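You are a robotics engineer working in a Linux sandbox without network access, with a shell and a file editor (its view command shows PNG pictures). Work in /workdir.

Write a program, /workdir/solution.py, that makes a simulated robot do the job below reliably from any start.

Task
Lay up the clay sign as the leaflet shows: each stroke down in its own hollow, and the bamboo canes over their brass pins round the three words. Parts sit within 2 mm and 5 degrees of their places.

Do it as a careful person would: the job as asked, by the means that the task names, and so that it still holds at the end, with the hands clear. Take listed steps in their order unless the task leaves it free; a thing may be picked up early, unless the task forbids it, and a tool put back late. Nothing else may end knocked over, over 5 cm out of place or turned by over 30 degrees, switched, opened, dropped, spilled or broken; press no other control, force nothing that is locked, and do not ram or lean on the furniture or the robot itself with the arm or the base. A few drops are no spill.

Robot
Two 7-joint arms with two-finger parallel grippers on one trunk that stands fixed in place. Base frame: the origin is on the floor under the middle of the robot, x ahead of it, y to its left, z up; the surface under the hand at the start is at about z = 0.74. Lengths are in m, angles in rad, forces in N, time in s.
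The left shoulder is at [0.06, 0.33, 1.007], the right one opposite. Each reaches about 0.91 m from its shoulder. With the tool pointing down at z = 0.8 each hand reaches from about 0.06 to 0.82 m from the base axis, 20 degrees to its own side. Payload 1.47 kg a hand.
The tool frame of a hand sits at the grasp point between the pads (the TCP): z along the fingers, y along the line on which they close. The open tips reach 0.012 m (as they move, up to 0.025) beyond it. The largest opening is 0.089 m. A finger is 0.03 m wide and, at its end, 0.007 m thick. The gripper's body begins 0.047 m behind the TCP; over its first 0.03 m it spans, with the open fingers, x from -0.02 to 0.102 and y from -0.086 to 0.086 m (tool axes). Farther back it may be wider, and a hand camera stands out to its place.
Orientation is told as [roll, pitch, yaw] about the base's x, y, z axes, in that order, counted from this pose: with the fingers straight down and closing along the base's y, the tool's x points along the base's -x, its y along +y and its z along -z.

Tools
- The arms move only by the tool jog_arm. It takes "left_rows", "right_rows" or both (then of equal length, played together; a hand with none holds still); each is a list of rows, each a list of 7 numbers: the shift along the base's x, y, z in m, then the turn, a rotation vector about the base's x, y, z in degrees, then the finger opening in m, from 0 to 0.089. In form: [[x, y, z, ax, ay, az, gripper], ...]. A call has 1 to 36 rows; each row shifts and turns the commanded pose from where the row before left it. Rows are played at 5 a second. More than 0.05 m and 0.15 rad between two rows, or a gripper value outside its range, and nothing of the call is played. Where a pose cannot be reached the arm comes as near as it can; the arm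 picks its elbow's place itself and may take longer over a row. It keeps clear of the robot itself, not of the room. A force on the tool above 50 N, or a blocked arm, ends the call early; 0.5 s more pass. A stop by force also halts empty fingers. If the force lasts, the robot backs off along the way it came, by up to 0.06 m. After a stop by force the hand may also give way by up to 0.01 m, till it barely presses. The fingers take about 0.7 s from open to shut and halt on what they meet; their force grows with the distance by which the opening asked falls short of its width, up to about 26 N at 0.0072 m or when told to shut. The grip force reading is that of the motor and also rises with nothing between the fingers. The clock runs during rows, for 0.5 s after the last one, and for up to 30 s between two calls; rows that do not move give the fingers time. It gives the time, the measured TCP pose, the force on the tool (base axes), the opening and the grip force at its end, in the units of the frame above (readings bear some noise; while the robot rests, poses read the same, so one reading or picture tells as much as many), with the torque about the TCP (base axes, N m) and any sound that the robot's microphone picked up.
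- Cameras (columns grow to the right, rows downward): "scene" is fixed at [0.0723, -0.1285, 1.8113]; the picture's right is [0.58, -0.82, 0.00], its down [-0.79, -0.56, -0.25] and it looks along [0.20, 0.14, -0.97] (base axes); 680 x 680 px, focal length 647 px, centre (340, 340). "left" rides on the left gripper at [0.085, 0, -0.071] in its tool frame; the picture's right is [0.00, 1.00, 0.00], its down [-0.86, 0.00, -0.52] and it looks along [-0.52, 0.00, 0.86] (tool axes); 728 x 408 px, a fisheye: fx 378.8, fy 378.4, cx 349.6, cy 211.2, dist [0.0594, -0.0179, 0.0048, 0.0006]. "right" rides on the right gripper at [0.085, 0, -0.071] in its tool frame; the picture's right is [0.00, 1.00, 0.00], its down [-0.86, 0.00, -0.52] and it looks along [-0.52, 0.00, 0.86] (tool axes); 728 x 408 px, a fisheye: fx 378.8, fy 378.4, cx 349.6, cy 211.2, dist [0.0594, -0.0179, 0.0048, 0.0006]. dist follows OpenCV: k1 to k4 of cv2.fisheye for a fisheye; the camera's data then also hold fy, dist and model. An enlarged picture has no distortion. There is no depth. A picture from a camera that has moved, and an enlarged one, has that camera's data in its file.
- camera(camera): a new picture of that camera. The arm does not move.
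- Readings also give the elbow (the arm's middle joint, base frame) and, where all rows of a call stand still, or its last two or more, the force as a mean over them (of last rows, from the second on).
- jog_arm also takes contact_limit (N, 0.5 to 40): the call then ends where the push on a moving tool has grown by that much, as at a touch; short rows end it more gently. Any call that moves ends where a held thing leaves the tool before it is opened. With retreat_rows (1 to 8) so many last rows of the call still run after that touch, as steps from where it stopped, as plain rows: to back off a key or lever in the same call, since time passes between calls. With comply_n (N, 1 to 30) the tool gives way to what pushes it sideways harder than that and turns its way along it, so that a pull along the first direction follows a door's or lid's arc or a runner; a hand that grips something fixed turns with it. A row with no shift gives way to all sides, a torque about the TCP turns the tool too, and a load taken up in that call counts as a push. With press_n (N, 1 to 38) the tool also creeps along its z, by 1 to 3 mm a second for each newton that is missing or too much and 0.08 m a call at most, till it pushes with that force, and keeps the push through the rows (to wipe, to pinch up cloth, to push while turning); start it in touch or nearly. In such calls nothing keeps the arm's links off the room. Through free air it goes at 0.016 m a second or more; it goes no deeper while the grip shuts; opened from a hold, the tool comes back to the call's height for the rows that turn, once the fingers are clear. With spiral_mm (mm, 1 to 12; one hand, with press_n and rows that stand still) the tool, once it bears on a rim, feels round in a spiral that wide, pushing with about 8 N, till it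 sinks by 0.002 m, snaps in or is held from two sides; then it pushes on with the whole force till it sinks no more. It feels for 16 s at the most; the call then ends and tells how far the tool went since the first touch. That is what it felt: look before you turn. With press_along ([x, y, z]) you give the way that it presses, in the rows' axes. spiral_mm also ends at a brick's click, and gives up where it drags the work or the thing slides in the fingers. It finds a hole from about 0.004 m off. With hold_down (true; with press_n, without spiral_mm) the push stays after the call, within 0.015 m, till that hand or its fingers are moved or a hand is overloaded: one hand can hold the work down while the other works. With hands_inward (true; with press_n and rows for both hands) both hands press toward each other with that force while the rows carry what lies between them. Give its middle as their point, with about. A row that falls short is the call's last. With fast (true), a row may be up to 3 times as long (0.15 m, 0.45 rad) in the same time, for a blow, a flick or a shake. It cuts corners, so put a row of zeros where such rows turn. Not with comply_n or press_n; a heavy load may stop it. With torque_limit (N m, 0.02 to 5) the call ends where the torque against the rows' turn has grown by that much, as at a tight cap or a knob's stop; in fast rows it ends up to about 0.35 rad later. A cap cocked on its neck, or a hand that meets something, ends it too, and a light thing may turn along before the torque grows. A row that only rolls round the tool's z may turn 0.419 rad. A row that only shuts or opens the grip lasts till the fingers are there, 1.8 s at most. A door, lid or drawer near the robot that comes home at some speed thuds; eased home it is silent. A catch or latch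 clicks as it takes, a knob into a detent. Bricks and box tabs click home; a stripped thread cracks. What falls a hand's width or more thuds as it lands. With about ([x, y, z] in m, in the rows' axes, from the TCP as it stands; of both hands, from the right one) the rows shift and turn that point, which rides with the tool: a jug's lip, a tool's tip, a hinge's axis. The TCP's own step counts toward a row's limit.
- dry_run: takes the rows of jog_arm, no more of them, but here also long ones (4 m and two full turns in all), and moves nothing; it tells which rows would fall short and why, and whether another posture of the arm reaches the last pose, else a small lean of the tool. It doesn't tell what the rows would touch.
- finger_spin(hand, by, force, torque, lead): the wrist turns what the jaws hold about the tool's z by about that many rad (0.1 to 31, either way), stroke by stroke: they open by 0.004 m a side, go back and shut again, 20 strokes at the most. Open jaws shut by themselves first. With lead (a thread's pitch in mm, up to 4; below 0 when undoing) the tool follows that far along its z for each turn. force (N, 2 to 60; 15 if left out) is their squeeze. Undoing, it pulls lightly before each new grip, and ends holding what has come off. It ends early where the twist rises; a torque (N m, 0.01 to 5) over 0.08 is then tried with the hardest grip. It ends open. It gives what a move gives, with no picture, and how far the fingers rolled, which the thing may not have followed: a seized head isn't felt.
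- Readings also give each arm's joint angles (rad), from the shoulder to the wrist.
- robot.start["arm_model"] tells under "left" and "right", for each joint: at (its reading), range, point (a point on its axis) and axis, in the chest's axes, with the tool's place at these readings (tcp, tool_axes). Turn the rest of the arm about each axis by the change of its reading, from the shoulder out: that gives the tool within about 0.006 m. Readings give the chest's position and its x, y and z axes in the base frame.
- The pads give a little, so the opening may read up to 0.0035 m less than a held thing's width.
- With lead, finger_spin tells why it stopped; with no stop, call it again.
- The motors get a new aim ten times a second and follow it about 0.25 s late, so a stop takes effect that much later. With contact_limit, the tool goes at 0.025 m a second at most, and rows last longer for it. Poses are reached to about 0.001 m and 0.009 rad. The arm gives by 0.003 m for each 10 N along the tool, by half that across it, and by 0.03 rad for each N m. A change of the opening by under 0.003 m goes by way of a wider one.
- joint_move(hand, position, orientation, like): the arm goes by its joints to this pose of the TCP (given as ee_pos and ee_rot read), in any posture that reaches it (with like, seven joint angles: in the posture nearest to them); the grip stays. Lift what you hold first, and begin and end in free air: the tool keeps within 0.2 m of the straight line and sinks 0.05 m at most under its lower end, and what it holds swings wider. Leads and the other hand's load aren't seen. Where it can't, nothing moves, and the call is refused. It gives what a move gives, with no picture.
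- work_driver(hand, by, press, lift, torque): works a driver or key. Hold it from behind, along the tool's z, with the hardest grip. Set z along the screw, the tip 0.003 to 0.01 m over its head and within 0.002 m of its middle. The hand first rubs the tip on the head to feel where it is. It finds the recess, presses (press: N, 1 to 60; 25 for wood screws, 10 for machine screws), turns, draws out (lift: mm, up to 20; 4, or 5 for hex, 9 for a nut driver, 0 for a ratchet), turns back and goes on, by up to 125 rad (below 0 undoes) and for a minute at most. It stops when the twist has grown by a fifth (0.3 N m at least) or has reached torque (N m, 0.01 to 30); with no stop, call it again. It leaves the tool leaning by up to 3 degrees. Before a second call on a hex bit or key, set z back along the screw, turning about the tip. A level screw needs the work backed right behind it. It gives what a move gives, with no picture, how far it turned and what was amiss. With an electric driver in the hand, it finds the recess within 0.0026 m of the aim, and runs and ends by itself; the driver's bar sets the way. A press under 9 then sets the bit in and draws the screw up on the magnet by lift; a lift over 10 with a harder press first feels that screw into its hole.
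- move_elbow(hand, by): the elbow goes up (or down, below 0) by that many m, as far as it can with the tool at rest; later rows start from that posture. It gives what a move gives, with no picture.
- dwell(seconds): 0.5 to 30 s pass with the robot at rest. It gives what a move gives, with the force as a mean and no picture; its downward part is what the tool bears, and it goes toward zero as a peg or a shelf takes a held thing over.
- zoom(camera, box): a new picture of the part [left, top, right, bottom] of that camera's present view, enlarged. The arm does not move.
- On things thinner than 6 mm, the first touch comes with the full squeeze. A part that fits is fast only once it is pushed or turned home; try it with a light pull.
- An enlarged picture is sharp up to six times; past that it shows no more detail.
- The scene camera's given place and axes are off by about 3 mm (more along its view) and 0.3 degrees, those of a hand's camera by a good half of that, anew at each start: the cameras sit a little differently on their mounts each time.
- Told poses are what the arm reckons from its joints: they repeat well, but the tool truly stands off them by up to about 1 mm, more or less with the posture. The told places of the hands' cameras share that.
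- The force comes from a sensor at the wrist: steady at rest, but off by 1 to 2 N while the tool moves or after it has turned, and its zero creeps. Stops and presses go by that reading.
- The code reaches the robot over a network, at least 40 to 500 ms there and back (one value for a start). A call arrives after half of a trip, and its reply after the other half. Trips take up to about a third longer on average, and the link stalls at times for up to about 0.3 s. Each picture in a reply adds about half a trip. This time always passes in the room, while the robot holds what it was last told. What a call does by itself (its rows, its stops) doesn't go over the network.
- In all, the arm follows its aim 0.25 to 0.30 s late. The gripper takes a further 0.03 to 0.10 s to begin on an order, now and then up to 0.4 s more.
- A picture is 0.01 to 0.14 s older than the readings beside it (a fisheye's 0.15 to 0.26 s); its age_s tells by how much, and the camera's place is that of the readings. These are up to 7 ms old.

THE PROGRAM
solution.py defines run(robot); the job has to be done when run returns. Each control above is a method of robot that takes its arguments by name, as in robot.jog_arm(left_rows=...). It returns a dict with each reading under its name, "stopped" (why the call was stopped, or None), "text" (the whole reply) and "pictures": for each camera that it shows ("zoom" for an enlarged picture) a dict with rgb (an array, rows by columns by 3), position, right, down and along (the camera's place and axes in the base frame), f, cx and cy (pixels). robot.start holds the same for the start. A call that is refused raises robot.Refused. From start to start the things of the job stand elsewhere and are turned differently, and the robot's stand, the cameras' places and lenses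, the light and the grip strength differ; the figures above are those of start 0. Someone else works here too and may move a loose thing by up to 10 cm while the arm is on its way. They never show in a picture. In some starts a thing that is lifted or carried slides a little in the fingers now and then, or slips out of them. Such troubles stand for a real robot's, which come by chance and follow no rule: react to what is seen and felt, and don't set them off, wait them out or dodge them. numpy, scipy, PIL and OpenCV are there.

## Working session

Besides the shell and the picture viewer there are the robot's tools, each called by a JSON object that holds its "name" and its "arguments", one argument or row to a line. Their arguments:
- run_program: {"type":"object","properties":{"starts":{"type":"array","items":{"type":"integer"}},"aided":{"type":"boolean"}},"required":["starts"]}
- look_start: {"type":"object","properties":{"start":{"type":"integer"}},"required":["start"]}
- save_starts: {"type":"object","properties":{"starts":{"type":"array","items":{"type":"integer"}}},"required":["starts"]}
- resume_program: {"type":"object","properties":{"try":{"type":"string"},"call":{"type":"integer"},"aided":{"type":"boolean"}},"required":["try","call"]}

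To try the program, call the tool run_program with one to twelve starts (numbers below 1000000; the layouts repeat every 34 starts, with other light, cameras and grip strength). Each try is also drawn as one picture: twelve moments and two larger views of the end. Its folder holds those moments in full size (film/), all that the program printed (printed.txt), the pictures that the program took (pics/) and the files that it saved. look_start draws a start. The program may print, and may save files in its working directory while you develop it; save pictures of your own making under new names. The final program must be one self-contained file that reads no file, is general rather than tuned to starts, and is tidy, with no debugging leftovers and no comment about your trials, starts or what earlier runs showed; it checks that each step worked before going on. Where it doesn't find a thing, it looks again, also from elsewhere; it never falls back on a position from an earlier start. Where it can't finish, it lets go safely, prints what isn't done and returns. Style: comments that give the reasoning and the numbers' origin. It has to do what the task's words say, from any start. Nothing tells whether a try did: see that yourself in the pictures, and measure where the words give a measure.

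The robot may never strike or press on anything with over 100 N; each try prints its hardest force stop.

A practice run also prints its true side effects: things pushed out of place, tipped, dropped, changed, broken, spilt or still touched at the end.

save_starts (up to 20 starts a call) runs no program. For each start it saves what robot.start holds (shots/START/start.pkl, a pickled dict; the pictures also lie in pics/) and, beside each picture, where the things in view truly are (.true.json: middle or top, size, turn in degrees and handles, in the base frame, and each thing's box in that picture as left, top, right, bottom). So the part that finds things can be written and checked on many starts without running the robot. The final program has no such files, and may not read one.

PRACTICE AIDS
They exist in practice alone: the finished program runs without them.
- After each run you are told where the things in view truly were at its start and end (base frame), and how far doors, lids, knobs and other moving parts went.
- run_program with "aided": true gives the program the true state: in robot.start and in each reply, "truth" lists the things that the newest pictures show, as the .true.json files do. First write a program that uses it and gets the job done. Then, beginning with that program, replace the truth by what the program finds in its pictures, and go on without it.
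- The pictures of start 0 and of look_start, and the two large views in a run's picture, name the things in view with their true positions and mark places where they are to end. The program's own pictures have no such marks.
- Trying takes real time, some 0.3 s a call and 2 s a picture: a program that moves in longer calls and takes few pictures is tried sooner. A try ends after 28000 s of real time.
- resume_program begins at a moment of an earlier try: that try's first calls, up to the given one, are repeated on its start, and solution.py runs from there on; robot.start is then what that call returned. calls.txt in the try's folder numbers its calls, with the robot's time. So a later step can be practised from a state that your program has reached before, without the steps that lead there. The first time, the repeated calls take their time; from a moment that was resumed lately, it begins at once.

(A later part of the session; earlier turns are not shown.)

{"name": "run_program", "arguments": {
  "starts": [0],
  "aided": true
}}

```text
start 0: the program ran to its end; ended at 9 s after 13 calls; force stops 0; side effects: none; picture: runs/003_start0/film.png
truly, at the start (base frame, m): three-square sign middle [0.475, 0.11, 0.756], turned -90.0 degrees; long straight green stroke middle [0.321, 0.448, 0.753], turned -16.0 degrees; angled green stroke middle [0.594, 0.472, 0.75], turned -37.0 degrees; short straight green stroke middle [0.639, 0.384, 0.747], turned 139.0 degrees; hooked blue stroke middle [0.36, -0.166, 0.754], turned -94.0 degrees; angled blue stroke middle [0.426, 0.37, 0.753], turned 22.0 degrees; short blue stroke middle [0.468, -0.27, 0.754], turned 13.0 degrees; curved blue stroke middle [0.515, 0.42, 0.753], turned 108.0 degrees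; drop red stroke middle [0.265, -0.252, 0.754], turned 124.0 degrees; short red stroke middle [0.395, 0.478, 0.753], turned 106.0 degrees; long curved red stroke middle [0.388, -0.241, 0.754], turned 41.0 degrees; curved red stroke middle [0.282, -0.309, 0.747], turned -112.0 degrees; short bamboo cane middle [0.36, 0.255, 0.753], turned -90.0 degrees; short bamboo cane middle [0.36, 0.11, 0.753], turned -90.0 degrees; short bamboo cane middle [0.36, -0.035, 0.754], turned -90.0 degrees; short bamboo cane middle [0.262, -0.166, 0.754], turned 130.0 degrees
truly, at the end (base frame, m): three-square sign middle [0.475, 0.11, 0.756], turned -90.0 degrees; long straight green stroke middle [0.321, 0.448, 0.753], turned -16.0 degrees; angled green stroke middle [0.594, 0.472, 0.75], turned -37.0 degrees; short straight green stroke middle [0.639, 0.384, 0.747], turned 139.0 degrees; hooked blue stroke middle [0.36, -0.166, 0.754], turned -94.0 degrees; angled blue stroke middle [0.426, 0.37, 0.753], turned 22.0 degrees; short blue stroke middle [0.468, -0.27, 0.754], turned 13.0 degrees; curved blue stroke middle [0.515, 0.42, 0.753], turned 108.0 degrees; drop red stroke middle [0.265, -0.252, 0.754], turned 124.0 degrees; short red stroke middle [0.395, 0.478, 0.753], turned 106.0 degrees; long curved red stroke middle [0.388, -0.241, 0.754], turned 41.0 degrees; curved red stroke middle [0.282, -0.309, 0.747], turned -112.0 degrees; short bamboo cane middle [0.36, 0.255, 0.753], turned -90.0 degrees; short bamboo cane middle [0.36, 0.11, 0.753], turned -90.0 degrees; short bamboo cane middle [0.36, -0.035, 0.754], turned -90.0 degrees; short bamboo cane middle [0.262, -0.166, 0.754], turned 130.0 degrees
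 'text': 'every row is in reach', 'every row is in reach': '', 'truth': [{'name': 'three-square sign', 'centre': [0.475, 0.11, 0.756], 'size': [0.406, 0.154, 0.019], 'yaw': -90.0, 'tilt': 0, 'foot_top_z': [0.746, 0.766]}, {'name': 'long straight green stroke', 'centre': [0.321, 0.448, 0.753], 'size': [0.011, 0.062, 0.014], 'yaw': -16.0, 'tilt': 0, 'foot_top_z': [0.746, 0.76]}, {'name': 'angled green stroke', 'centre': [0.594, 0.472, 0.75], 'size': [0.062, 0.05, 0.014], 'yaw': -37.0, 'tilt': 10, 'foot_top_z': [0.736, 0.764]}, {'name': 'short straight green stroke', 'centre': [0.639, 0.384, 0.747], 'size': [0.011, 0.05, 0.014], 'yaw': 139.0, 'tilt': 0, 'foot_top_z': [0.74, 0.754]}, {'name': 'hooked blue stroke', 'centre': [0.36, -0.166, 0.754], 'size': [0.022, 0.087, 0.014], 'yaw': -94.0, 'tilt': 0, 'foot_top_z': [0.747, 0.761]}, {'name': 'angled blue stroke', 'centre': [0.426, 0.37, 0.753], 'size': [0.035, 0.048, 0.014], 'yaw': 22.0, 'tilt': 0, 'foot_top_z': [0.746, 0.76]}, {'name': 'short blue stroke', 'centre': [0.468, -0.27, 0.754], 'size': [0.026, 0.025, 0.014], 'yaw': 13.0, 'tilt': 0, 'foot_top_z': [0.747, 0.761]}, {'name': 'curved blue stroke', 'centre': [0.515, 0.42, 0.753], 'size': [0.036, 0.036, 0.014], 'yaw': 108.0, 'tilt': 0, 'foot_top_z': [0.746, 0.76]}, {'name': 'drop red stroke', 'centre': [0.265, -0.252, 0.754], 'size': [0.017, 0.02, 0.014], 'yaw': 124.0, 'tilt': 0, 'foot_top_z': [0.747, 0.761]}, {'name': 'short red stroke', 'centre': [0.395, 0.478, 0.753], 'size': [0.03, 0.033, 0.014], 'yaw': 106.0, 'tilt': 0, 'foot_top_z': [0.746, 0.76]}, {'name': 'long curved red stroke', 'centre': [0.388, -0.241, 0.754], 'size': [0.046, 0.083, 0.014], 'yaw': 41.0, 'tilt': 0, 'foot_top_z': [0.747, 0.761]}, {'name': 'curved red stroke', 'centre': [0.282, -0.309, 0.747], 'size':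 [0.038, 0.038, 0.014], 'yaw': -112.0, 'tilt': 0, 'foot_top_z': [0.74, 0.754]}, {'name': 'short bamboo cane', 'centre': [0.36, 0.255, 0.753], 'size': [0.112, 0.012, 0.014], 'yaw': -90.0, 'tilt': 0, 'foot_top_z': [0.746, 0.76]}, {'name': 'short bamboo cane', 'centre': [0.36, 0.11, 0.753], 'size': [0.112, 0.012, 0.014], 'yaw': -90.0, 'tilt': 0, 'foot_top_z': [0.746, 0.76]}, {'name': 'short bamboo cane', 'centre': [0.36, -0.035, 0.754], 'size': [0.112, 0.012, 0.014], 'yaw': -90.0, 'tilt': 0, 'foot_top_z': [0.746, 0.761]}, {'name': 'short bamboo cane', 'centre': [0.262, -0.166, 0.754], 'size': [0.112, 0.012, 0.014], 'yaw': 130.0, 'tilt': 0, 'foot_top_z': [0.747, 0.761]}], 'pictures': {}}
```

```bash
cd /workdir && ls -R runs | head -70; cat runs/003_start0/calls.txt | cut -c1-200; cut -c1-900 runs/003_start0/printed.txt | grep -v "^right_\|^chest" | head -90
```

```text
runs:
003_start0

runs/003_start0:
calls.txt
film
film.png
pics
printed.txt
solution.py

runs/003_start0/film:
00_0s.png
01_0s.png
02_0s.png
03_8s.png
04_8s.png
05_8s.png
06_8s.png
07_8s.png
08_8s.png
09_9s.png
10_9s.png
11_9s.png

runs/003_start0/pics:
000_left.json
000_left.png
000_right.json
000_right.png
000_scene.json
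000_scene.png
003_zoom.json
003_zoom.png
004_zoom.json
004_zoom.png
005_zoom.json
005_zoom.png
006_zoom.json
006_zoom.png
009_left.json
009_left.png
010_zoom.json
010_zoom.png
011_zoom.json
011_zoom.png
012_zoom.json
012_zoom.png
013_zoom.json
013_zoom.png
1 2.6 s jog_arm
2 4.2 s jog_arm
3 4.3 s zoom
4 4.4 s zoom
5 4.5 s zoom
6 4.7 s zoom
7 7.9 s jog_arm
8 8.0 s camera
9 8.2 s zoom
10 8.3 s zoom
11 8.5 s zoom
12 8.6 s zoom
13 8.8 s dry_run
dict_keys(['stopped', 'text', 'time', 'left_ee_pos', 'left_ee_rot', 'left_ft_force', 'left_moment', 'left_gripper_width', 'left_grip_force', 'left_joint angles', 'left_elbow', 'right_ee_pos', 'right_ee_rot', 'right_ft_force', 'right_moment', 'right_gripper_width', 'right_grip_force', 'right_joint angles', 'right_elbow', 'chest position', 'chest axes', 'truth', 'pictures', 'arm_model'])
[{'name': 'three-square sign', 'centre': [0.475, 0.11, 0.756], 'size': [0.406, 0.154, 0.019], 'yaw': -90.0, 'tilt': 0, 'foot_top_z': [0.746, 0.766]}, {'name': 'long straight green stroke', 'centre': [0.321, 0.448, 0.753], 'size': [0.011, 0.062, 0.014], 'yaw': -16.0, 'tilt': 0, 'foot_top_z': [0.746, 0.76]}, {'name': 'angled green stroke', 'centre': [0.594, 0.472, 0.75], 'size': [0.062, 0.05, 0.014], 'yaw': -37.0, 'tilt': 10, 'foot_top_z': [0.736, 0.764]}, {'name': 'short straight green stroke', 'centre': [0.639, 0.384, 0.747], 'size': [0.011, 0.05, 0.014], 'yaw': 139.0, 'tilt': 0, 'foot_top_z': [0.74, 0.754]}, {'name': 'hooked blue stroke', 'centre': [0.36, -0.166, 0.754], 'size': [0.022, 0.087, 0.014], 'yaw': -94.0, 'tilt': 0, 'foot_top_z': [0.747, 0.761]}, {'name': 'angled blue stroke', 'centre': [0.426, 0.37, 0.753], 'size': [0.035, 0.048, 0.014], 'yaw': 22.0, 'tilt': 0, 'foot_top_z': 
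0.9356610774993896 time: 2.6
left_ee_pos: [0.3169, 0.4512, 1.0638]
left_ee_rot: [0.0, 0.0, 0.0]
left_ft_force: [0.1, -0.1, 0.4]
left_moment: [0.01, 0.01, 0.0]
left_gripper_width: 0.0888
left_grip_force: 0.1
left_joint angles: [0.73, -1.012, -0.675, 2.297, -0.565, 1.714, -2.904]
left_elbow: [-0.087, 0.5061, 1.1969]
left joints allow a turn about the tool's z of: [1.047, -6.283]
0.5893697738647461 time: 4.2
left_ee_pos: [0.3168, 0.4514, 1.0638]
left_ee_rot: [0.0, 0.0, 0.0]
left_ft_force: [0.2, 0.0, 0.1]
left_moment: [0.0, 0.02, 0.0]
left_gripper_width: 0.0888
left_grip_force: 0.0
left_joint angles: [0.728, -1.012, -0.675, 2.297, -0.565, 1.714, -2.904]
left_elbow: [-0.087, 0.5061, 1.1969]
right joints allow a turn about the tool's z of: [6.283, -1.571]
0.6080782413482666 4.53 times; it has an f, cx and cy of its own {'zoom': {'position': array([ 0.0723, -0.1285,  1.8113]), 'right': array([ 0.5779, -0.8161,  0.    ]), 'down': array([-0.7901, -0.5595, -0.2506]), 'along': array([ 0.2045,  0.1448, -0.9681]), 'f': 2932.1, 'cx': 90.7, 'cy': 1541.3, 'age_s': 0.071, 'rgb': (680, 680, 3)}}
0.46137523651123047 3.58 times; it has an f, cx and cy of its own {'zoom': {'position': array([ 0.0723, -0.1285,  1.8113]), 'right': array([ 0.5779, -0.8161,  0.    ]), 'down': array([-0.7901, -0.5595, -0.2506]), 'along': array([ 0.2045,  0.1448, -0.9681]), 'f': 2314.9, 'cx': -250.5, 'cy': 1145.3, 'age_s': 0.078, 'rgb': (680, 680, 3)}}
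0.43376874923706055 4.53 times; it has an f, cx and cy of its own {'zoom': {'position': array([ 0.0723, -0.1285,  1.8113]), 'right': array([ 0.5779, -0.8161,  0.    ]), 'down': array([-0.7901, -0.5595, -0.2506]), 'along': array([ 0.2045,  0.1448, -0.9681]), 'f': 2932.1, 'cx': 136.0, 'cy': 1269.3, 'age_s': 0.085, 'rgb': (680, 680, 3)}}
0.4431934356689453 4.53 times; it has an f, cx and cy of its own {'zoom': {'position': array([ 0.0723, -0.1285,  1.8113]), 'right': array([ 0.5779, -0.8161,  0.    ]), 'down': array([-0.7901, -0.5595, -0.2506]), 'along': array([ 0.2045,  0.1448, -0.9681]), 'f': 2932.1, 'cx': -272.0, 'cy': 1042.7, 'age_s': 0.092, 'rgb': (680, 680, 3)}}
1.1674563884735107 time: 7.9
left_ee_pos: [0.4671, 0.1121, 0.9139]
left_ee_rot: [0.0, 0.0, 0.0]
left_ft_force: [-0.1, 0.0, 0.3]
left_moment: [0.0, -0.01, 0.0]
left_gripper_width: 0.0888
left_grip_force: 0.1
left_joint angles: [1.449, 0.061, -0.969, 2.161, 0.063, 0.948, -2.697]
left_elbow: [0.1091, 0.2881, 1.298]
left joints allow a turn about the tool's z of: [0.349, -6.283]
taken [{'name': 'three-square sign', 'centre': [0.475, 0.11, 0.756], 'size': [0.406, 0.154, 0.019], 'yaw': -90.0, 'tilt': 0, 'foot_top_z': [0.746, 0.766]}, {'name': 'long straight green stroke', 'centre': [0.321, 0.448, 0.753], 'size': [0.011, 0.062, 0.014], 'yaw': -16.0, 'tilt': 0, 'foot_top_z': [0.746, 0.76]}, {'name': 'angled green stroke', 'centre': [0.594, 0.472, 0.75], 'size': [0.062, 0.05, 0.014], 'yaw': -37.0, 'tilt': 10, 'foot_top_z': [0.736, 0.764]}, {'name': 'short straight green stroke', 'centre': [0.639, 0.384, 0.747], 'size': [0.011, 0.05, 0.014], 'yaw': 139.0, 'tilt': 0, 'foot_top_z': [0.74, 0.754]}, {'name': 'hooked blue stroke', 'centre': [0.36, -0.166, 0.754], 'size': [0.022, 0.087, 0.014], 'yaw': -94.0, 'tilt': 0, 'foot_top_z':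 [0.747, 0.761]}, {'name': 'angled blue stroke', 'centre': [0.426, 0.37, 0.753], 'size': [0.035, 0.048, 0.014], 'yaw': 22.0, 'tilt': 0, 'foot_to
0.63 times; it has an f, cx and cy of its own {'zoom': {'position': array([0.3821, 0.112 , 0.9848]), 'right': array([-1.e-04,  1.e+00,  3.e-04]), 'down': array([ 8.567e-01, -1.000e-04,  5.158e-01]), 'along': array([ 5.158e-01,  3.000e-04, -8.567e-01]), 'f': 236.8, 'cx': 335.8, 'cy': 373.6, 'age_s': 0.243, 'rgb': (728, 728, 3)}}
3.38 times; it has an f, cx and cy of its own {'zoom': {'position': array([0.3821, 0.1119, 0.9848]), 'right': array([0.e+00, 1.e+00, 4.e-04]), 'down': array([ 8.567e-01, -2.000e-04,  5.158e-01]), 'along': array([ 5.158e-01,  3.000e-04, -8.567e-01]), 'f': 1282.0, 'cx': 362.4, 'cy': 590.4, 'age_s': 0.25, 'rgb': (728, 728, 3)}}
2.86 times; it has an f, cx and cy of its own {'zoom': {'position': array([0.3821, 0.1119, 0.9848]), 'right': array([-1.e-04,  1.e+00,  5.e-04]), 'down': array([ 8.567e-01, -2.000e-04,  5.159e-01]), 'along': array([ 5.159e-01,  4.000e-04, -8.567e-01]), 'f': 1084.9, 'cx': -145.5, 'cy': 581.5, 'age_s': 0.244, 'rgb': (728, 728, 3)}}
2.87 times; it has an f, cx and cy of its own {'zoom': {'position': array([0.3821, 0.1119, 0.9848]), 'right': array([0.e+00, 1.e+00, 5.e-04]), 'down': array([ 8.566e-01, -2.000e-04,  5.159e-01]), 'along': array([ 5.159e-01,  4.000e-04, -8.566e-01]), 'f': 1087.1, 'cx': 871.1, 'cy': 581.7, 'age_s': 0.251, 'rgb': (728, 728, 3)}}
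{'stopped': None, 'text': 'every row is in reach', 'every row is in reach': '', 'truth': [{'name': 'three-square sign', 'centre': [0.475, 0.11, 0.756], 'size': [0.406, 0.154, 0.019], 'yaw': -90.0, 'tilt': 0, 'foot_top_z': [0.746, 0.766]}, {'name': 'long straight green stroke', 'centre': [0.321, 0.448, 0.753], 'size': [0.011, 0.062, 0.014], 'yaw': -16.0, 'tilt': 0, 'foot_top_z': [0.746, 0.76]}, {'name': 'angled green stroke', 'centre': [0.594, 0.472, 0.75], 'size': [0.062, 0.05, 0.014], 'yaw': -37.0, 'tilt': 10, 'foot_top_z': [0.736, 0.764]}, {'name': 'short straight green stroke', 'centre': [0.639, 0.384, 0.747], 'size': [0.011, 0.05, 0.014], 'yaw': 139.0, 'tilt': 0, 'foot_top_z': [0.74, 0.754]}, {'name': 'hooked blue stroke', 'centre': [0.36, -0.166, 0.754], 'size': [0.022, 0.087, 0.014], 'yaw': -94.0, 'tilt': 0, 'foot_top_z': [0.747, 0.761]}, {'name': 'angled blue stroke', 'centre': [0
```

View /workdir/runs/003_start0/film.png

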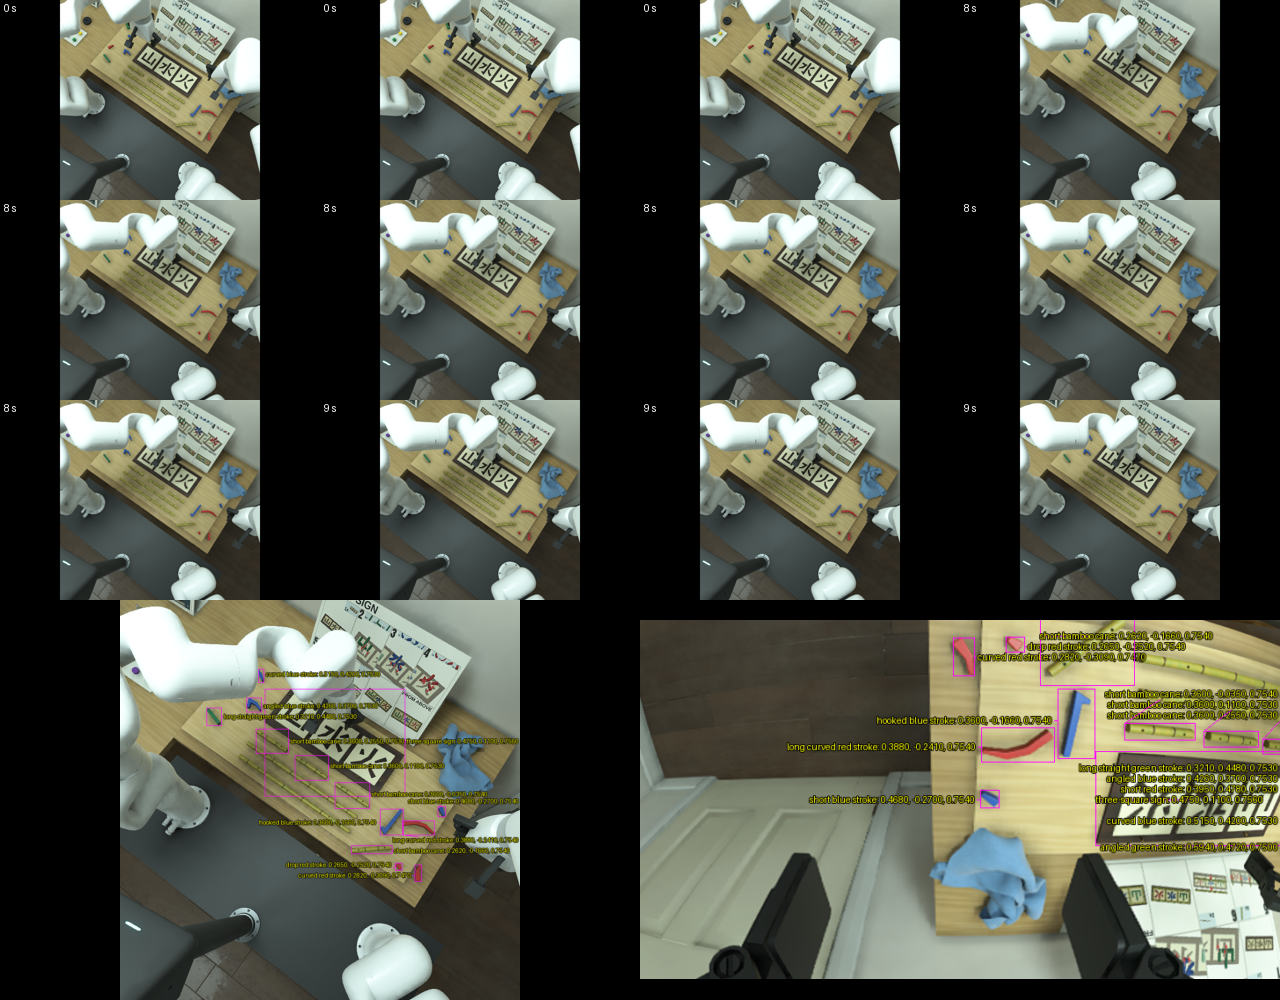

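```bash
cd /workdir && cat > w/cat.py <<'E'
import cv2,numpy as np,sys
# cat.py ncols scale files...
n=int(sys.argv[1]);s=float(sys.argv[2])
ims=[cv2.imread(f) for f in sys.argv[3:]]
ims=[cv2.resize(i,None,fx=s,fy=s,interpolation=cv2.INTER_AREA if s<1 else cv2.INTER_CUBIC) for i in ims]
for i,f in zip(ims,sys.argv[3:]): cv2.putText(i,f.split('/')[-1][:-4],(3,14),0,0.45,(255,0,255),1)
H=max(i.shape[0] for i in ims);W=max(i.shape[1] for i in ims)
ims=[cv2.copyMakeBorder(i,0,H-i.shape[0],0,W-i.shape[1],0) for i in ims]
while len(ims)%n: ims.append(ims[0]*0)
cv2.imwrite('/workdir/w/m.png',np.vstack([np.hstack(ims[i:i+n]) for i in range(0,len(ims),n)]))
E
P=runs/003_start0/pics; python3 w/cat.py 2 1 $P/00[3-6]_zoom.png; cp w/m.png w/m2.png;  python3 w/cat.py 2 1 $P/009_left.png $P/01[1-3]_zoom.png
```

```text
(no output)
```

View /workdir/w/m2.png

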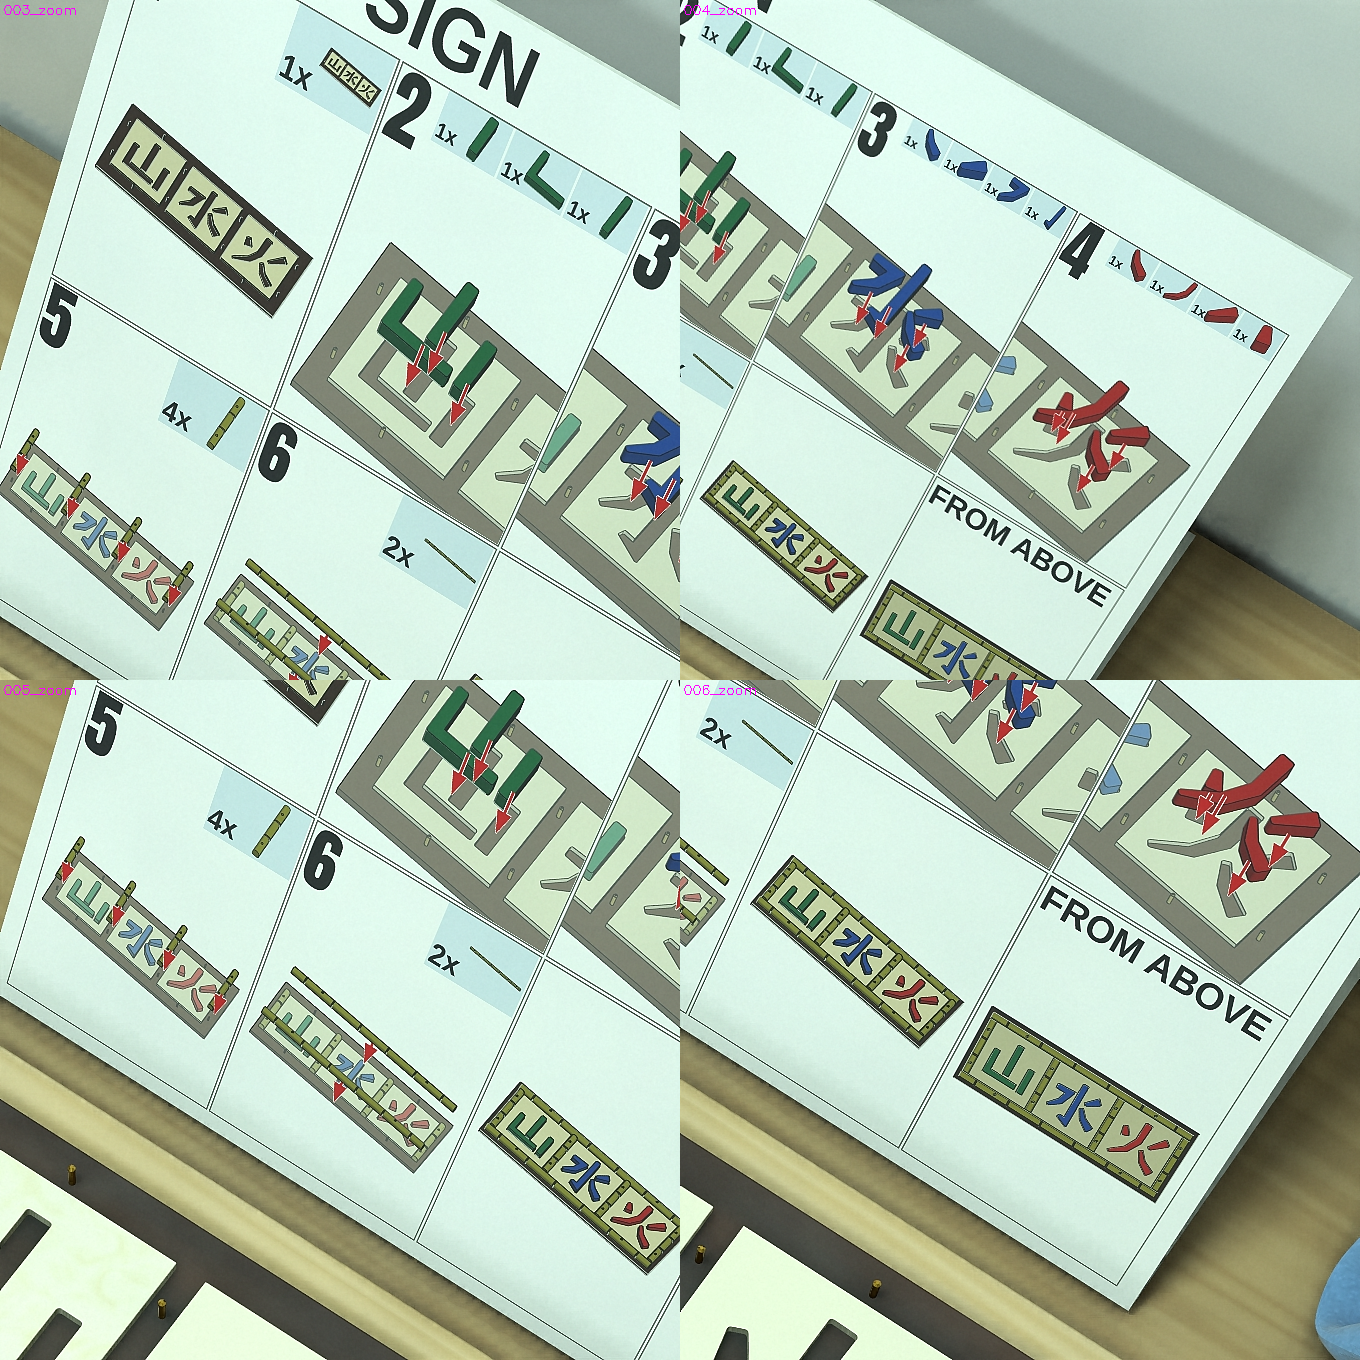

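View /workdir/w/m.png

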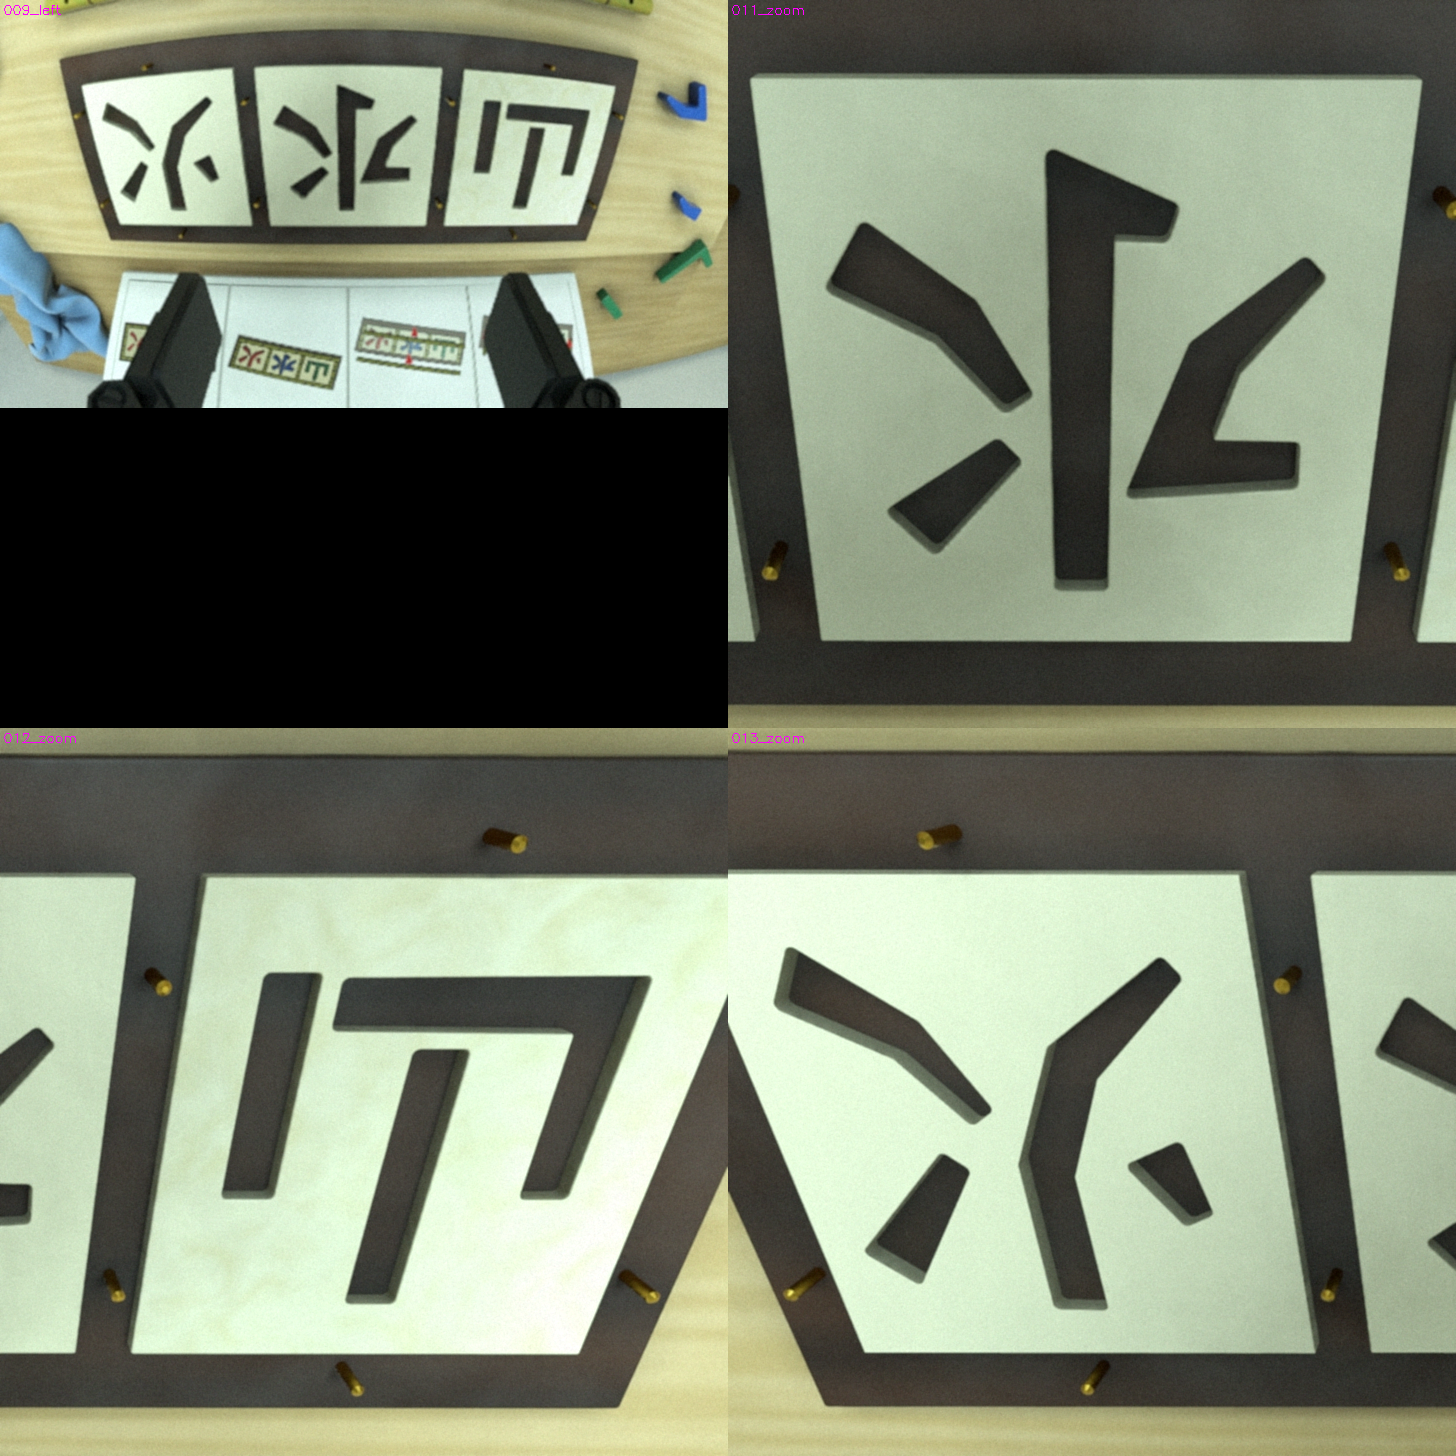

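```bash
cd /workdir && cat > w/dev.py <<'E'
import numpy as np, time, pickle, cv2
from scipy.spatial.transform import Rotation as Rot
R0=np.diag([-1.,1,-1])
def Rz(a): return Rot.from_euler('z',a,degrees=True).as_matrix()
def Ry(a): return Rot.from_euler('y',a,degrees=True).as_matrix()
def Rx(a): return Rot.from_euler('x',a,degrees=True).as_matrix()
def proj(c,P):
    q=(np.atleast_2d(P)-c['position'])@np.array([c['right'],c['down'],c['along']]).T
    if c.get('model')=='fisheye':
        r=np.hypot(q[:,0],q[:,1]);th=np.arctan2(r,q[:,2]);k=c['dist']
        d=th*(1+k[0]*th**2+k[1]*th**4+k[2]*th**6+k[3]*th**8)/np.maximum(r,1e-12)
    else: d=1/q[:,2]
    return np.c_[c['f']*q[:,0]*d+c['cx'],c.get('fy',c['f'])*q[:,1]*d+c['cy']]
class Dev:
    def __init__(s,robot):
        s.r=robot;s.last=robot.start;s.g={h:min(0.089,s.last[h+'_gripper_width']) for h in('left','right')};s.log=[]
    def pose(s,h):
        return np.array(s.last[h+'_ee_pos']),Rot.from_euler('xyz',s.last[h+'_ee_rot']).as_matrix()@R0
    def go(s,h,p=None,R=None,g=None,step=0.04,hold=0,**kw):
        p0,Ra=s.pose(h)
        d=np.zeros(3) if p is None else np.array(p)-p0
        w=np.zeros(3) if R is None else Rot.from_matrix(R@Ra.T).as_rotvec(degrees=True)
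        if g is not None: s.g[h]=g
        n=int(max(1,np.ceil(np.linalg.norm(d)/step),np.ceil(np.linalg.norm(w)/8)))
        s.last=s.r.jog_arm(**{h+'_rows':[[*(d/n),*(w/n),s.g[h]]]*n+[[0]*6+[s.g[h]]]*hold},**kw)
        if s.last['stopped']: print('STOP',s.last['stopped'])
        return s.last
    def rec(s,tag,h,pic):
        s.log.append(dict(tag=tag,hand=h,pic=pic,read={k:v for k,v in s.last.items() if k not in('pictures','text')}))
    def pic(s,h,tag):
        c=s.r.camera(camera=h)['pictures'][h];s.rec(tag,h,c);s.cam=c;return c
    def zoom(s,h,tag,box):
        c=s.r.zoom(camera=h,box=[float(b) for b in box])['pictures']['zoom'];s.rec(tag,h,c);return c
    def zoomat(s,h,tag,P,rad):
        c=s.cam;u=proj(c,P)[0];r=max(60,rad/np.linalg.norm(P-c['position'])*c['f'])
        H,W=c['rgb'].shape[:2]
        try: return s.zoom(h,tag,[max(0,u[0]-r),max(0,u[1]-r),min(W,u[0]+r),min(H,u[1]+r)])
        except s.r.Refused as e: print('refused',tag,e)
    def save(s,name='log.pkl'):
        for l in s.log:
            l['pic']=dict(l['pic']);l['pic']['rgb']=None
        pickle.dump(s.log,open(name,'wb'))
E
cat > w/e1.py <<'E'
def run(robot):
    D=Dev(robot);T=robot.start['truth']
    S=np.array(T[0]['centre'])
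    D.go('right',[0.35,-0.35,1.05])
    # sign views
    def view(h,P,yaw,dist,ang,tilt=0):
        R=Rz(yaw)@Ry(tilt)@R0
        cam=P+Rz(yaw)@np.array([-np.sin(np.radians(ang)),0,np.cos(np.radians(ang))])*dist
        D.go(h,cam-R@[0.085,0,-0.071],R,hold=3)
    for yaw,dist,ang,tilt in [(0,0.25,25,0),(0,0.22,0,25),(60,0.25,25,0),(120,0.28,25,0),(180,0.26,15,0)]:
        view('left',S,yaw,dist,ang,tilt)
        print(yaw,D.last['left_ee_pos'],D.last['left_ee_rot'],D.last['left_joint angles'],D.last['text'].split('\n')[-1])
        D.pic('left','sign')
        for k in(-1,0,1): D.zoomat('left','tile%d'%k,S+[0,0.124*k,0],0.08)
    view('left',S,90,0.25,25);view('left',S,0,0.25,25)
    for k in(-1,0,1):
        P=S+[0,0.124*k,0]
        view('left',P,0,0.17,0,22);D.pic('left','near%d'%k)
        D.zoomat('left','tile%d'%k,P,0.062)
    # fingers over a white tile
    D.go('left',S+[-0.06,0,0.07],R0)
    for g in(0.089,0.06,0.04,0.025,0.012,0.0):
        D.go('left',g=g,hold=5);D.pic('left','finger');print(g,D.last['left_gripper_width'],D.last['left_grip_force'])
        D.zoom('left','fingerz',[250,208,450,408])
    D.go('left',[0.3,0.37,0.83])
    for g in(0.0,0.012,0.025,0.04):
        D.go('left',[0.3,0.37,0.785],g=g,hold=4)
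        r=D.go('left',[0.3,0.37,0.76],step=0.001,contact_limit=2)
        print('touch',g,r['left_gripper_width'],r['left_ee_pos'],r['left_ft_force'],r['time'])
        r=robot.dwell(seconds=1);print(r['left_ee_pos'],r['left_ft_force'])
    D.go('left',[0.3,0.37,0.83],g=0.089)
    for i in range(6):
        r=robot.jog_arm(left_rows=[[0.0003*(i>2),0,0,0,0,0.1*(i>2),0.089]]);c=robot.camera(camera='left')['pictures']['left'];print(r['left_ee_pos'],r['left_ee_rot'],c['position'],c['right'])
    for h in('left','right'):
        for t in T[1:]:
            P=np.array(t['centre'])
            if (P[1]>0.05)!=(h=='left'): continue
            for ang,tilt in((0,22),(35,0)):
                view(h,P,0,0.17,ang,tilt);D.pic(h,t['name'])
                D.zoomat(h,t['name'],P,np.hypot(*t['size'][:2])/2+0.006)
        if h=='left':
            for y in (-0.05,0.03,0.11,0.19,0.27):
                P=np.array([0.31,y,0.755]);view(h,P,0,0.17,0,22);D.pic(h,'long');D.zoomat(h,'long',P,0.06)
            D.go('left',[0.35,0.4,1.0],R0)
    D.save()
E
cat w/dev.py w/e1.py > solution.py
```

```text
(no output)
```

{"name": "run_program", "arguments": {
  "starts": [15],
  "aided": true
}}

```text
start 15: the program ran to its end; ended at 185 s after 188 calls; force stops 0; side effects: none; picture: runs/004_start15/film.png
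truly, at the start (base frame, m): three-square sign middle [0.475, 0.11, 0.756], turned -90.0 degrees; long straight green stroke middle [0.405, 0.42, 0.753], turned 170.0 degrees; angled green stroke middle [0.347, 0.364, 0.753], turned 105.0 degrees; short straight green stroke middle [0.473, 0.404, 0.753], turned 88.0 degrees; hooked blue stroke middle [0.391, -0.228, 0.754], turned -19.0 degrees; angled blue stroke middle [0.279, 0.487, 0.753], turned -141.0 degrees; short blue stroke middle [0.242, -0.105, 0.754], turned -79.0 degrees; curved blue stroke middle [0.614, 0.391, 0.747], turned 52.0 degrees; drop red stroke middle [0.273, -0.18, 0.754], turned -143.0 degrees; short red stroke middle [0.249, 0.355, 0.753], turned -143.0 degrees; long curved red stroke middle [0.459, -0.231, 0.754], turned 178.0 degrees; curved red stroke middle [0.423, -0.131, 0.754], turned 57.0 degrees; short bamboo cane middle [0.36, 0.255, 0.753], turned -90.0 degrees; short bamboo cane middle [0.36, 0.11, 0.753], turned -90.0 degrees; short bamboo cane middle [0.36, -0.035, 0.754], turned -90.0 degrees; short bamboo cane middle [0.264, -0.287, 0.754], turned -139.0 degrees
truly, at the end (base frame, m): three-square sign middle [0.475, 0.11, 0.756], turned -90.0 degrees; long straight green stroke middle [0.405, 0.42, 0.753], turned 170.0 degrees; angled green stroke middle [0.347, 0.364, 0.753], turned 105.0 degrees; short straight green stroke middle [0.473, 0.404, 0.753], turned 88.0 degrees; hooked blue stroke middle [0.391, -0.228, 0.754], turned -19.0 degrees; angled blue stroke middle [0.279, 0.487, 0.753], turned -141.0 degrees; short blue stroke middle [0.242, -0.105, 0.754], turned -79.0 degrees; curved blue stroke middle [0.614, 0.391, 0.747], turned 52.0 degrees;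 drop red stroke middle [0.273, -0.18, 0.754], turned -143.0 degrees; short red stroke middle [0.249, 0.355, 0.753], turned -143.0 degrees; long curved red stroke middle [0.459, -0.231, 0.754], turned 178.0 degrees; curved red stroke middle [0.423, -0.131, 0.754], turned 57.0 degrees; short bamboo cane middle [0.36, 0.255, 0.753], turned -90.0 degrees; short bamboo cane middle [0.36, 0.11, 0.753], turned -90.0 degrees; short bamboo cane middle [0.36, -0.035, 0.754], turned -90.0 degrees; short bamboo cane middle [0.264, -0.287, 0.754], turned -139.0 degrees
7, -2.55] chest axes: [[1.0, 0.0, 0.0], [0.0, 1.0, 0.0], [0.0, 0.0, 1.0]]
0 [0.5224, 0.1102, 0.8747] [0.0, 0.442, 0.0] [2.85, -0.789, -2.208, 1.494, -0.365, 1.531, -2.456] chest axes: [[1.0, 0.0, 0.0], [0.0, 1.0, 0.0], [0.0, 0.0, 1.0]]
60 [0.4649, 0.0927, 0.912] [-0.005, -0.002, 1.047] [2.599, -0.124, -2.042, 2.138, -0.14, 0.946, -1.459] chest axes: [[1.0, 0.0, 0.0], [0.0, 1.0, 0.0], [0.0, 0.0, 1.0]]
120 [0.491, 0.081, 0.9379] [0.002, -0.003, 2.096] [2.707, -0.225, -2.119, 1.974, -0.22, 1.065, -0.36] chest axes: [[1.0, 0.0, 0.0], [0.0, 1.0, 0.0], [0.0, 0.0, 1.0]]
180 [0.4579, 0.11, 0.9366] [0.002, 0.0, 3.14] [2.519, 0.04, -2.023, 2.152, 0.044, 1.007, 0.469] chest axes: [[1.0, 0.0, 0.0], [0.0, 1.0, 0.0], [0.0, 0.0, 1.0]]
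0.089 0.0889 0.1
0.06 0.0601 0.0
0.04 0.04 0.0
0.025 0.0248 0.0
0.012 0.0119 0.0
0.0 0.0 22.5
STOP stopped in row 17 (left hand): the force on the tool changed by as much as was asked; the commanded pose now lies on the row's line, as far along as the tool got
touch 0.0 0.0 [0.3004, 0.3706, 0.7704] [0.0, -0.1, 0.3] 61.1
[0.3004, 0.3705, 0.7704] [0.0, 0.0, 0.3]
STOP stopped in row 16 (left hand): the force on the tool changed by as much as was asked; the commanded pose now lies on the row's line, as far along as the tool got
touch 0.012 0.0119 [0.3, 0.3698, 0.7714] [-0.3, 0.2, 0.2] 68.3
[0.3001, 0.3698, 0.7714] [-0.2, 0.0, 0.1]
STOP stopped in row 15 (left hand): the force on the tool changed by as much as was asked; the commanded pose now lies on the row's line, as far along as the tool got
touch 0.025 0.0248 [0.2998, 0.3699, 0.7714] [-0.2, 0.4, 0.5] 76.2
[0.2998, 0.3698, 0.7714] [-0.3, 0.4, 0.4]
STOP stopped in row 17 (left hand): the force on the tool changed by as much as was asked; the commanded pose now lies on the row's line, as far along as the tool got
touch 0.04 0.04 [0.3007, 0.3704, 0.7703] [-0.1, 0.5, 0.6] 83.6
[0.3007, 0.3704, 0.7703] [-0.2, 0.3, 0.6]
[0.2995, 0.3693, 0.83] [0.002, 0.004, 0.002] [0.2147 0.3691 0.9014] [-1.9e-03  1.0e+00  3.0e-04]
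[0.2995, 0.3692, 0.83] [0.002, 0.004, 0.002] [0.2147 0.3691 0.9014] [-1.8e-03  1.0e+00  2.0e-04]
[0.2995, 0.3692, 0.83] [0.002, 0.004, 0.002] [0.2147 0.3691 0.9014] [-1.8e-03  1.0e+00  2.0e-04]
[0.3003, 0.3699, 0.8301] [0.002, 0.004, 0.002] [0.2155 0.3695 0.9015] [-1.9e-03  1.0e+00  4.0e-04]
[0.3002, 0.3699, 0.8301] [0.002, 0.004, 0.002] [0.2155 0.3695 0.9015] [-1.9e-03  1.0e+00  4.0e-04]
[0.3002, 0.3699, 0.8301] [0.002, 0.004, 0.002] [0.2155 0.3695 0.9015] [-1.9e-03  1.0e+00  4.0e-04]
```

```bash
cd /workdir; ls runs/004_start15 ; ls runs/004_start15/pics | wc -l; cat > w/ld.py <<'E'
import pickle,glob,cv2,numpy as np,json
def load(run):
    L=pickle.load(open(f'/workdir/runs/{run}/log.pkl','rb'))
    F=sorted(f for f in glob.glob(f'/workdir/runs/{run}/pics/*.png') if not f.split('/')[-1].startswith('000'))
    assert len(F)==len(L),(len(F),len(L))
    for l,f in zip(L,F):
        l['file']=f;l['pic']['rgb']=cv2.imread(f)[:,:,::-1].copy()
    return L
def mont(ims,n,s=1.0,name='m',labels=None):
    ims=[cv2.resize(np.ascontiguousarray(i),None,fx=s,fy=s,interpolation=cv2.INTER_AREA if s<1 else cv2.INTER_CUBIC) for i in ims]
    ims=[np.dstack([i]*3) if i.ndim==2 else i for i in ims]
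    if labels:
        for i,f in zip(ims,labels): cv2.putText(i,str(f),(3,14),0,0.45,(255,0,255),1)
    H=max(i.shape[0] for i in ims);W=max(i.shape[1] for i in ims)
    ims=[cv2.copyMakeBorder(i,0,H-i.shape[0],0,W-i.shape[1],0) for i in ims]
    while len(ims)%n: ims.append(ims[0]*0)
    cv2.imwrite(f'/workdir/w/{name}.png',np.vstack([np.hstack(ims[i:i+n]) for i in range(0,len(ims),n)])[:,:,::-1])
E
cd w; python3 -c "
from ld import *
L=load('004_start15')
print([(i,l['tag'][:12]) for i,l in enumerate(L) if 'dist' not in l['pic']])
Z=[l for l in L if 'dist' not in l['pic'] and ('stroke' in l['tag'] or 'cane' in l['tag'] or 'long'==l['tag'])]
mont([l['pic']['rgb'] for l in Z],7,0.38)
Z=[l for l in L if 'finger' in l['tag']]
mont([l['pic']['rgb'] for l in Z[4:]],4,0.5,'m2')
"
```

```text
calls.txt
film
film.png
log.pkl
pics
printed.txt
solution.py
234Traceback (most recent call last):
  File "<string>", line 3, in <module>
    L=load('004_start15')
  File "/workdir/w/ld.py", line 5, in load
    assert len(F)==len(L),(len(F),len(L))
           ^^^^^^^^^^^^^^
AssertionError: (114, 108)
```

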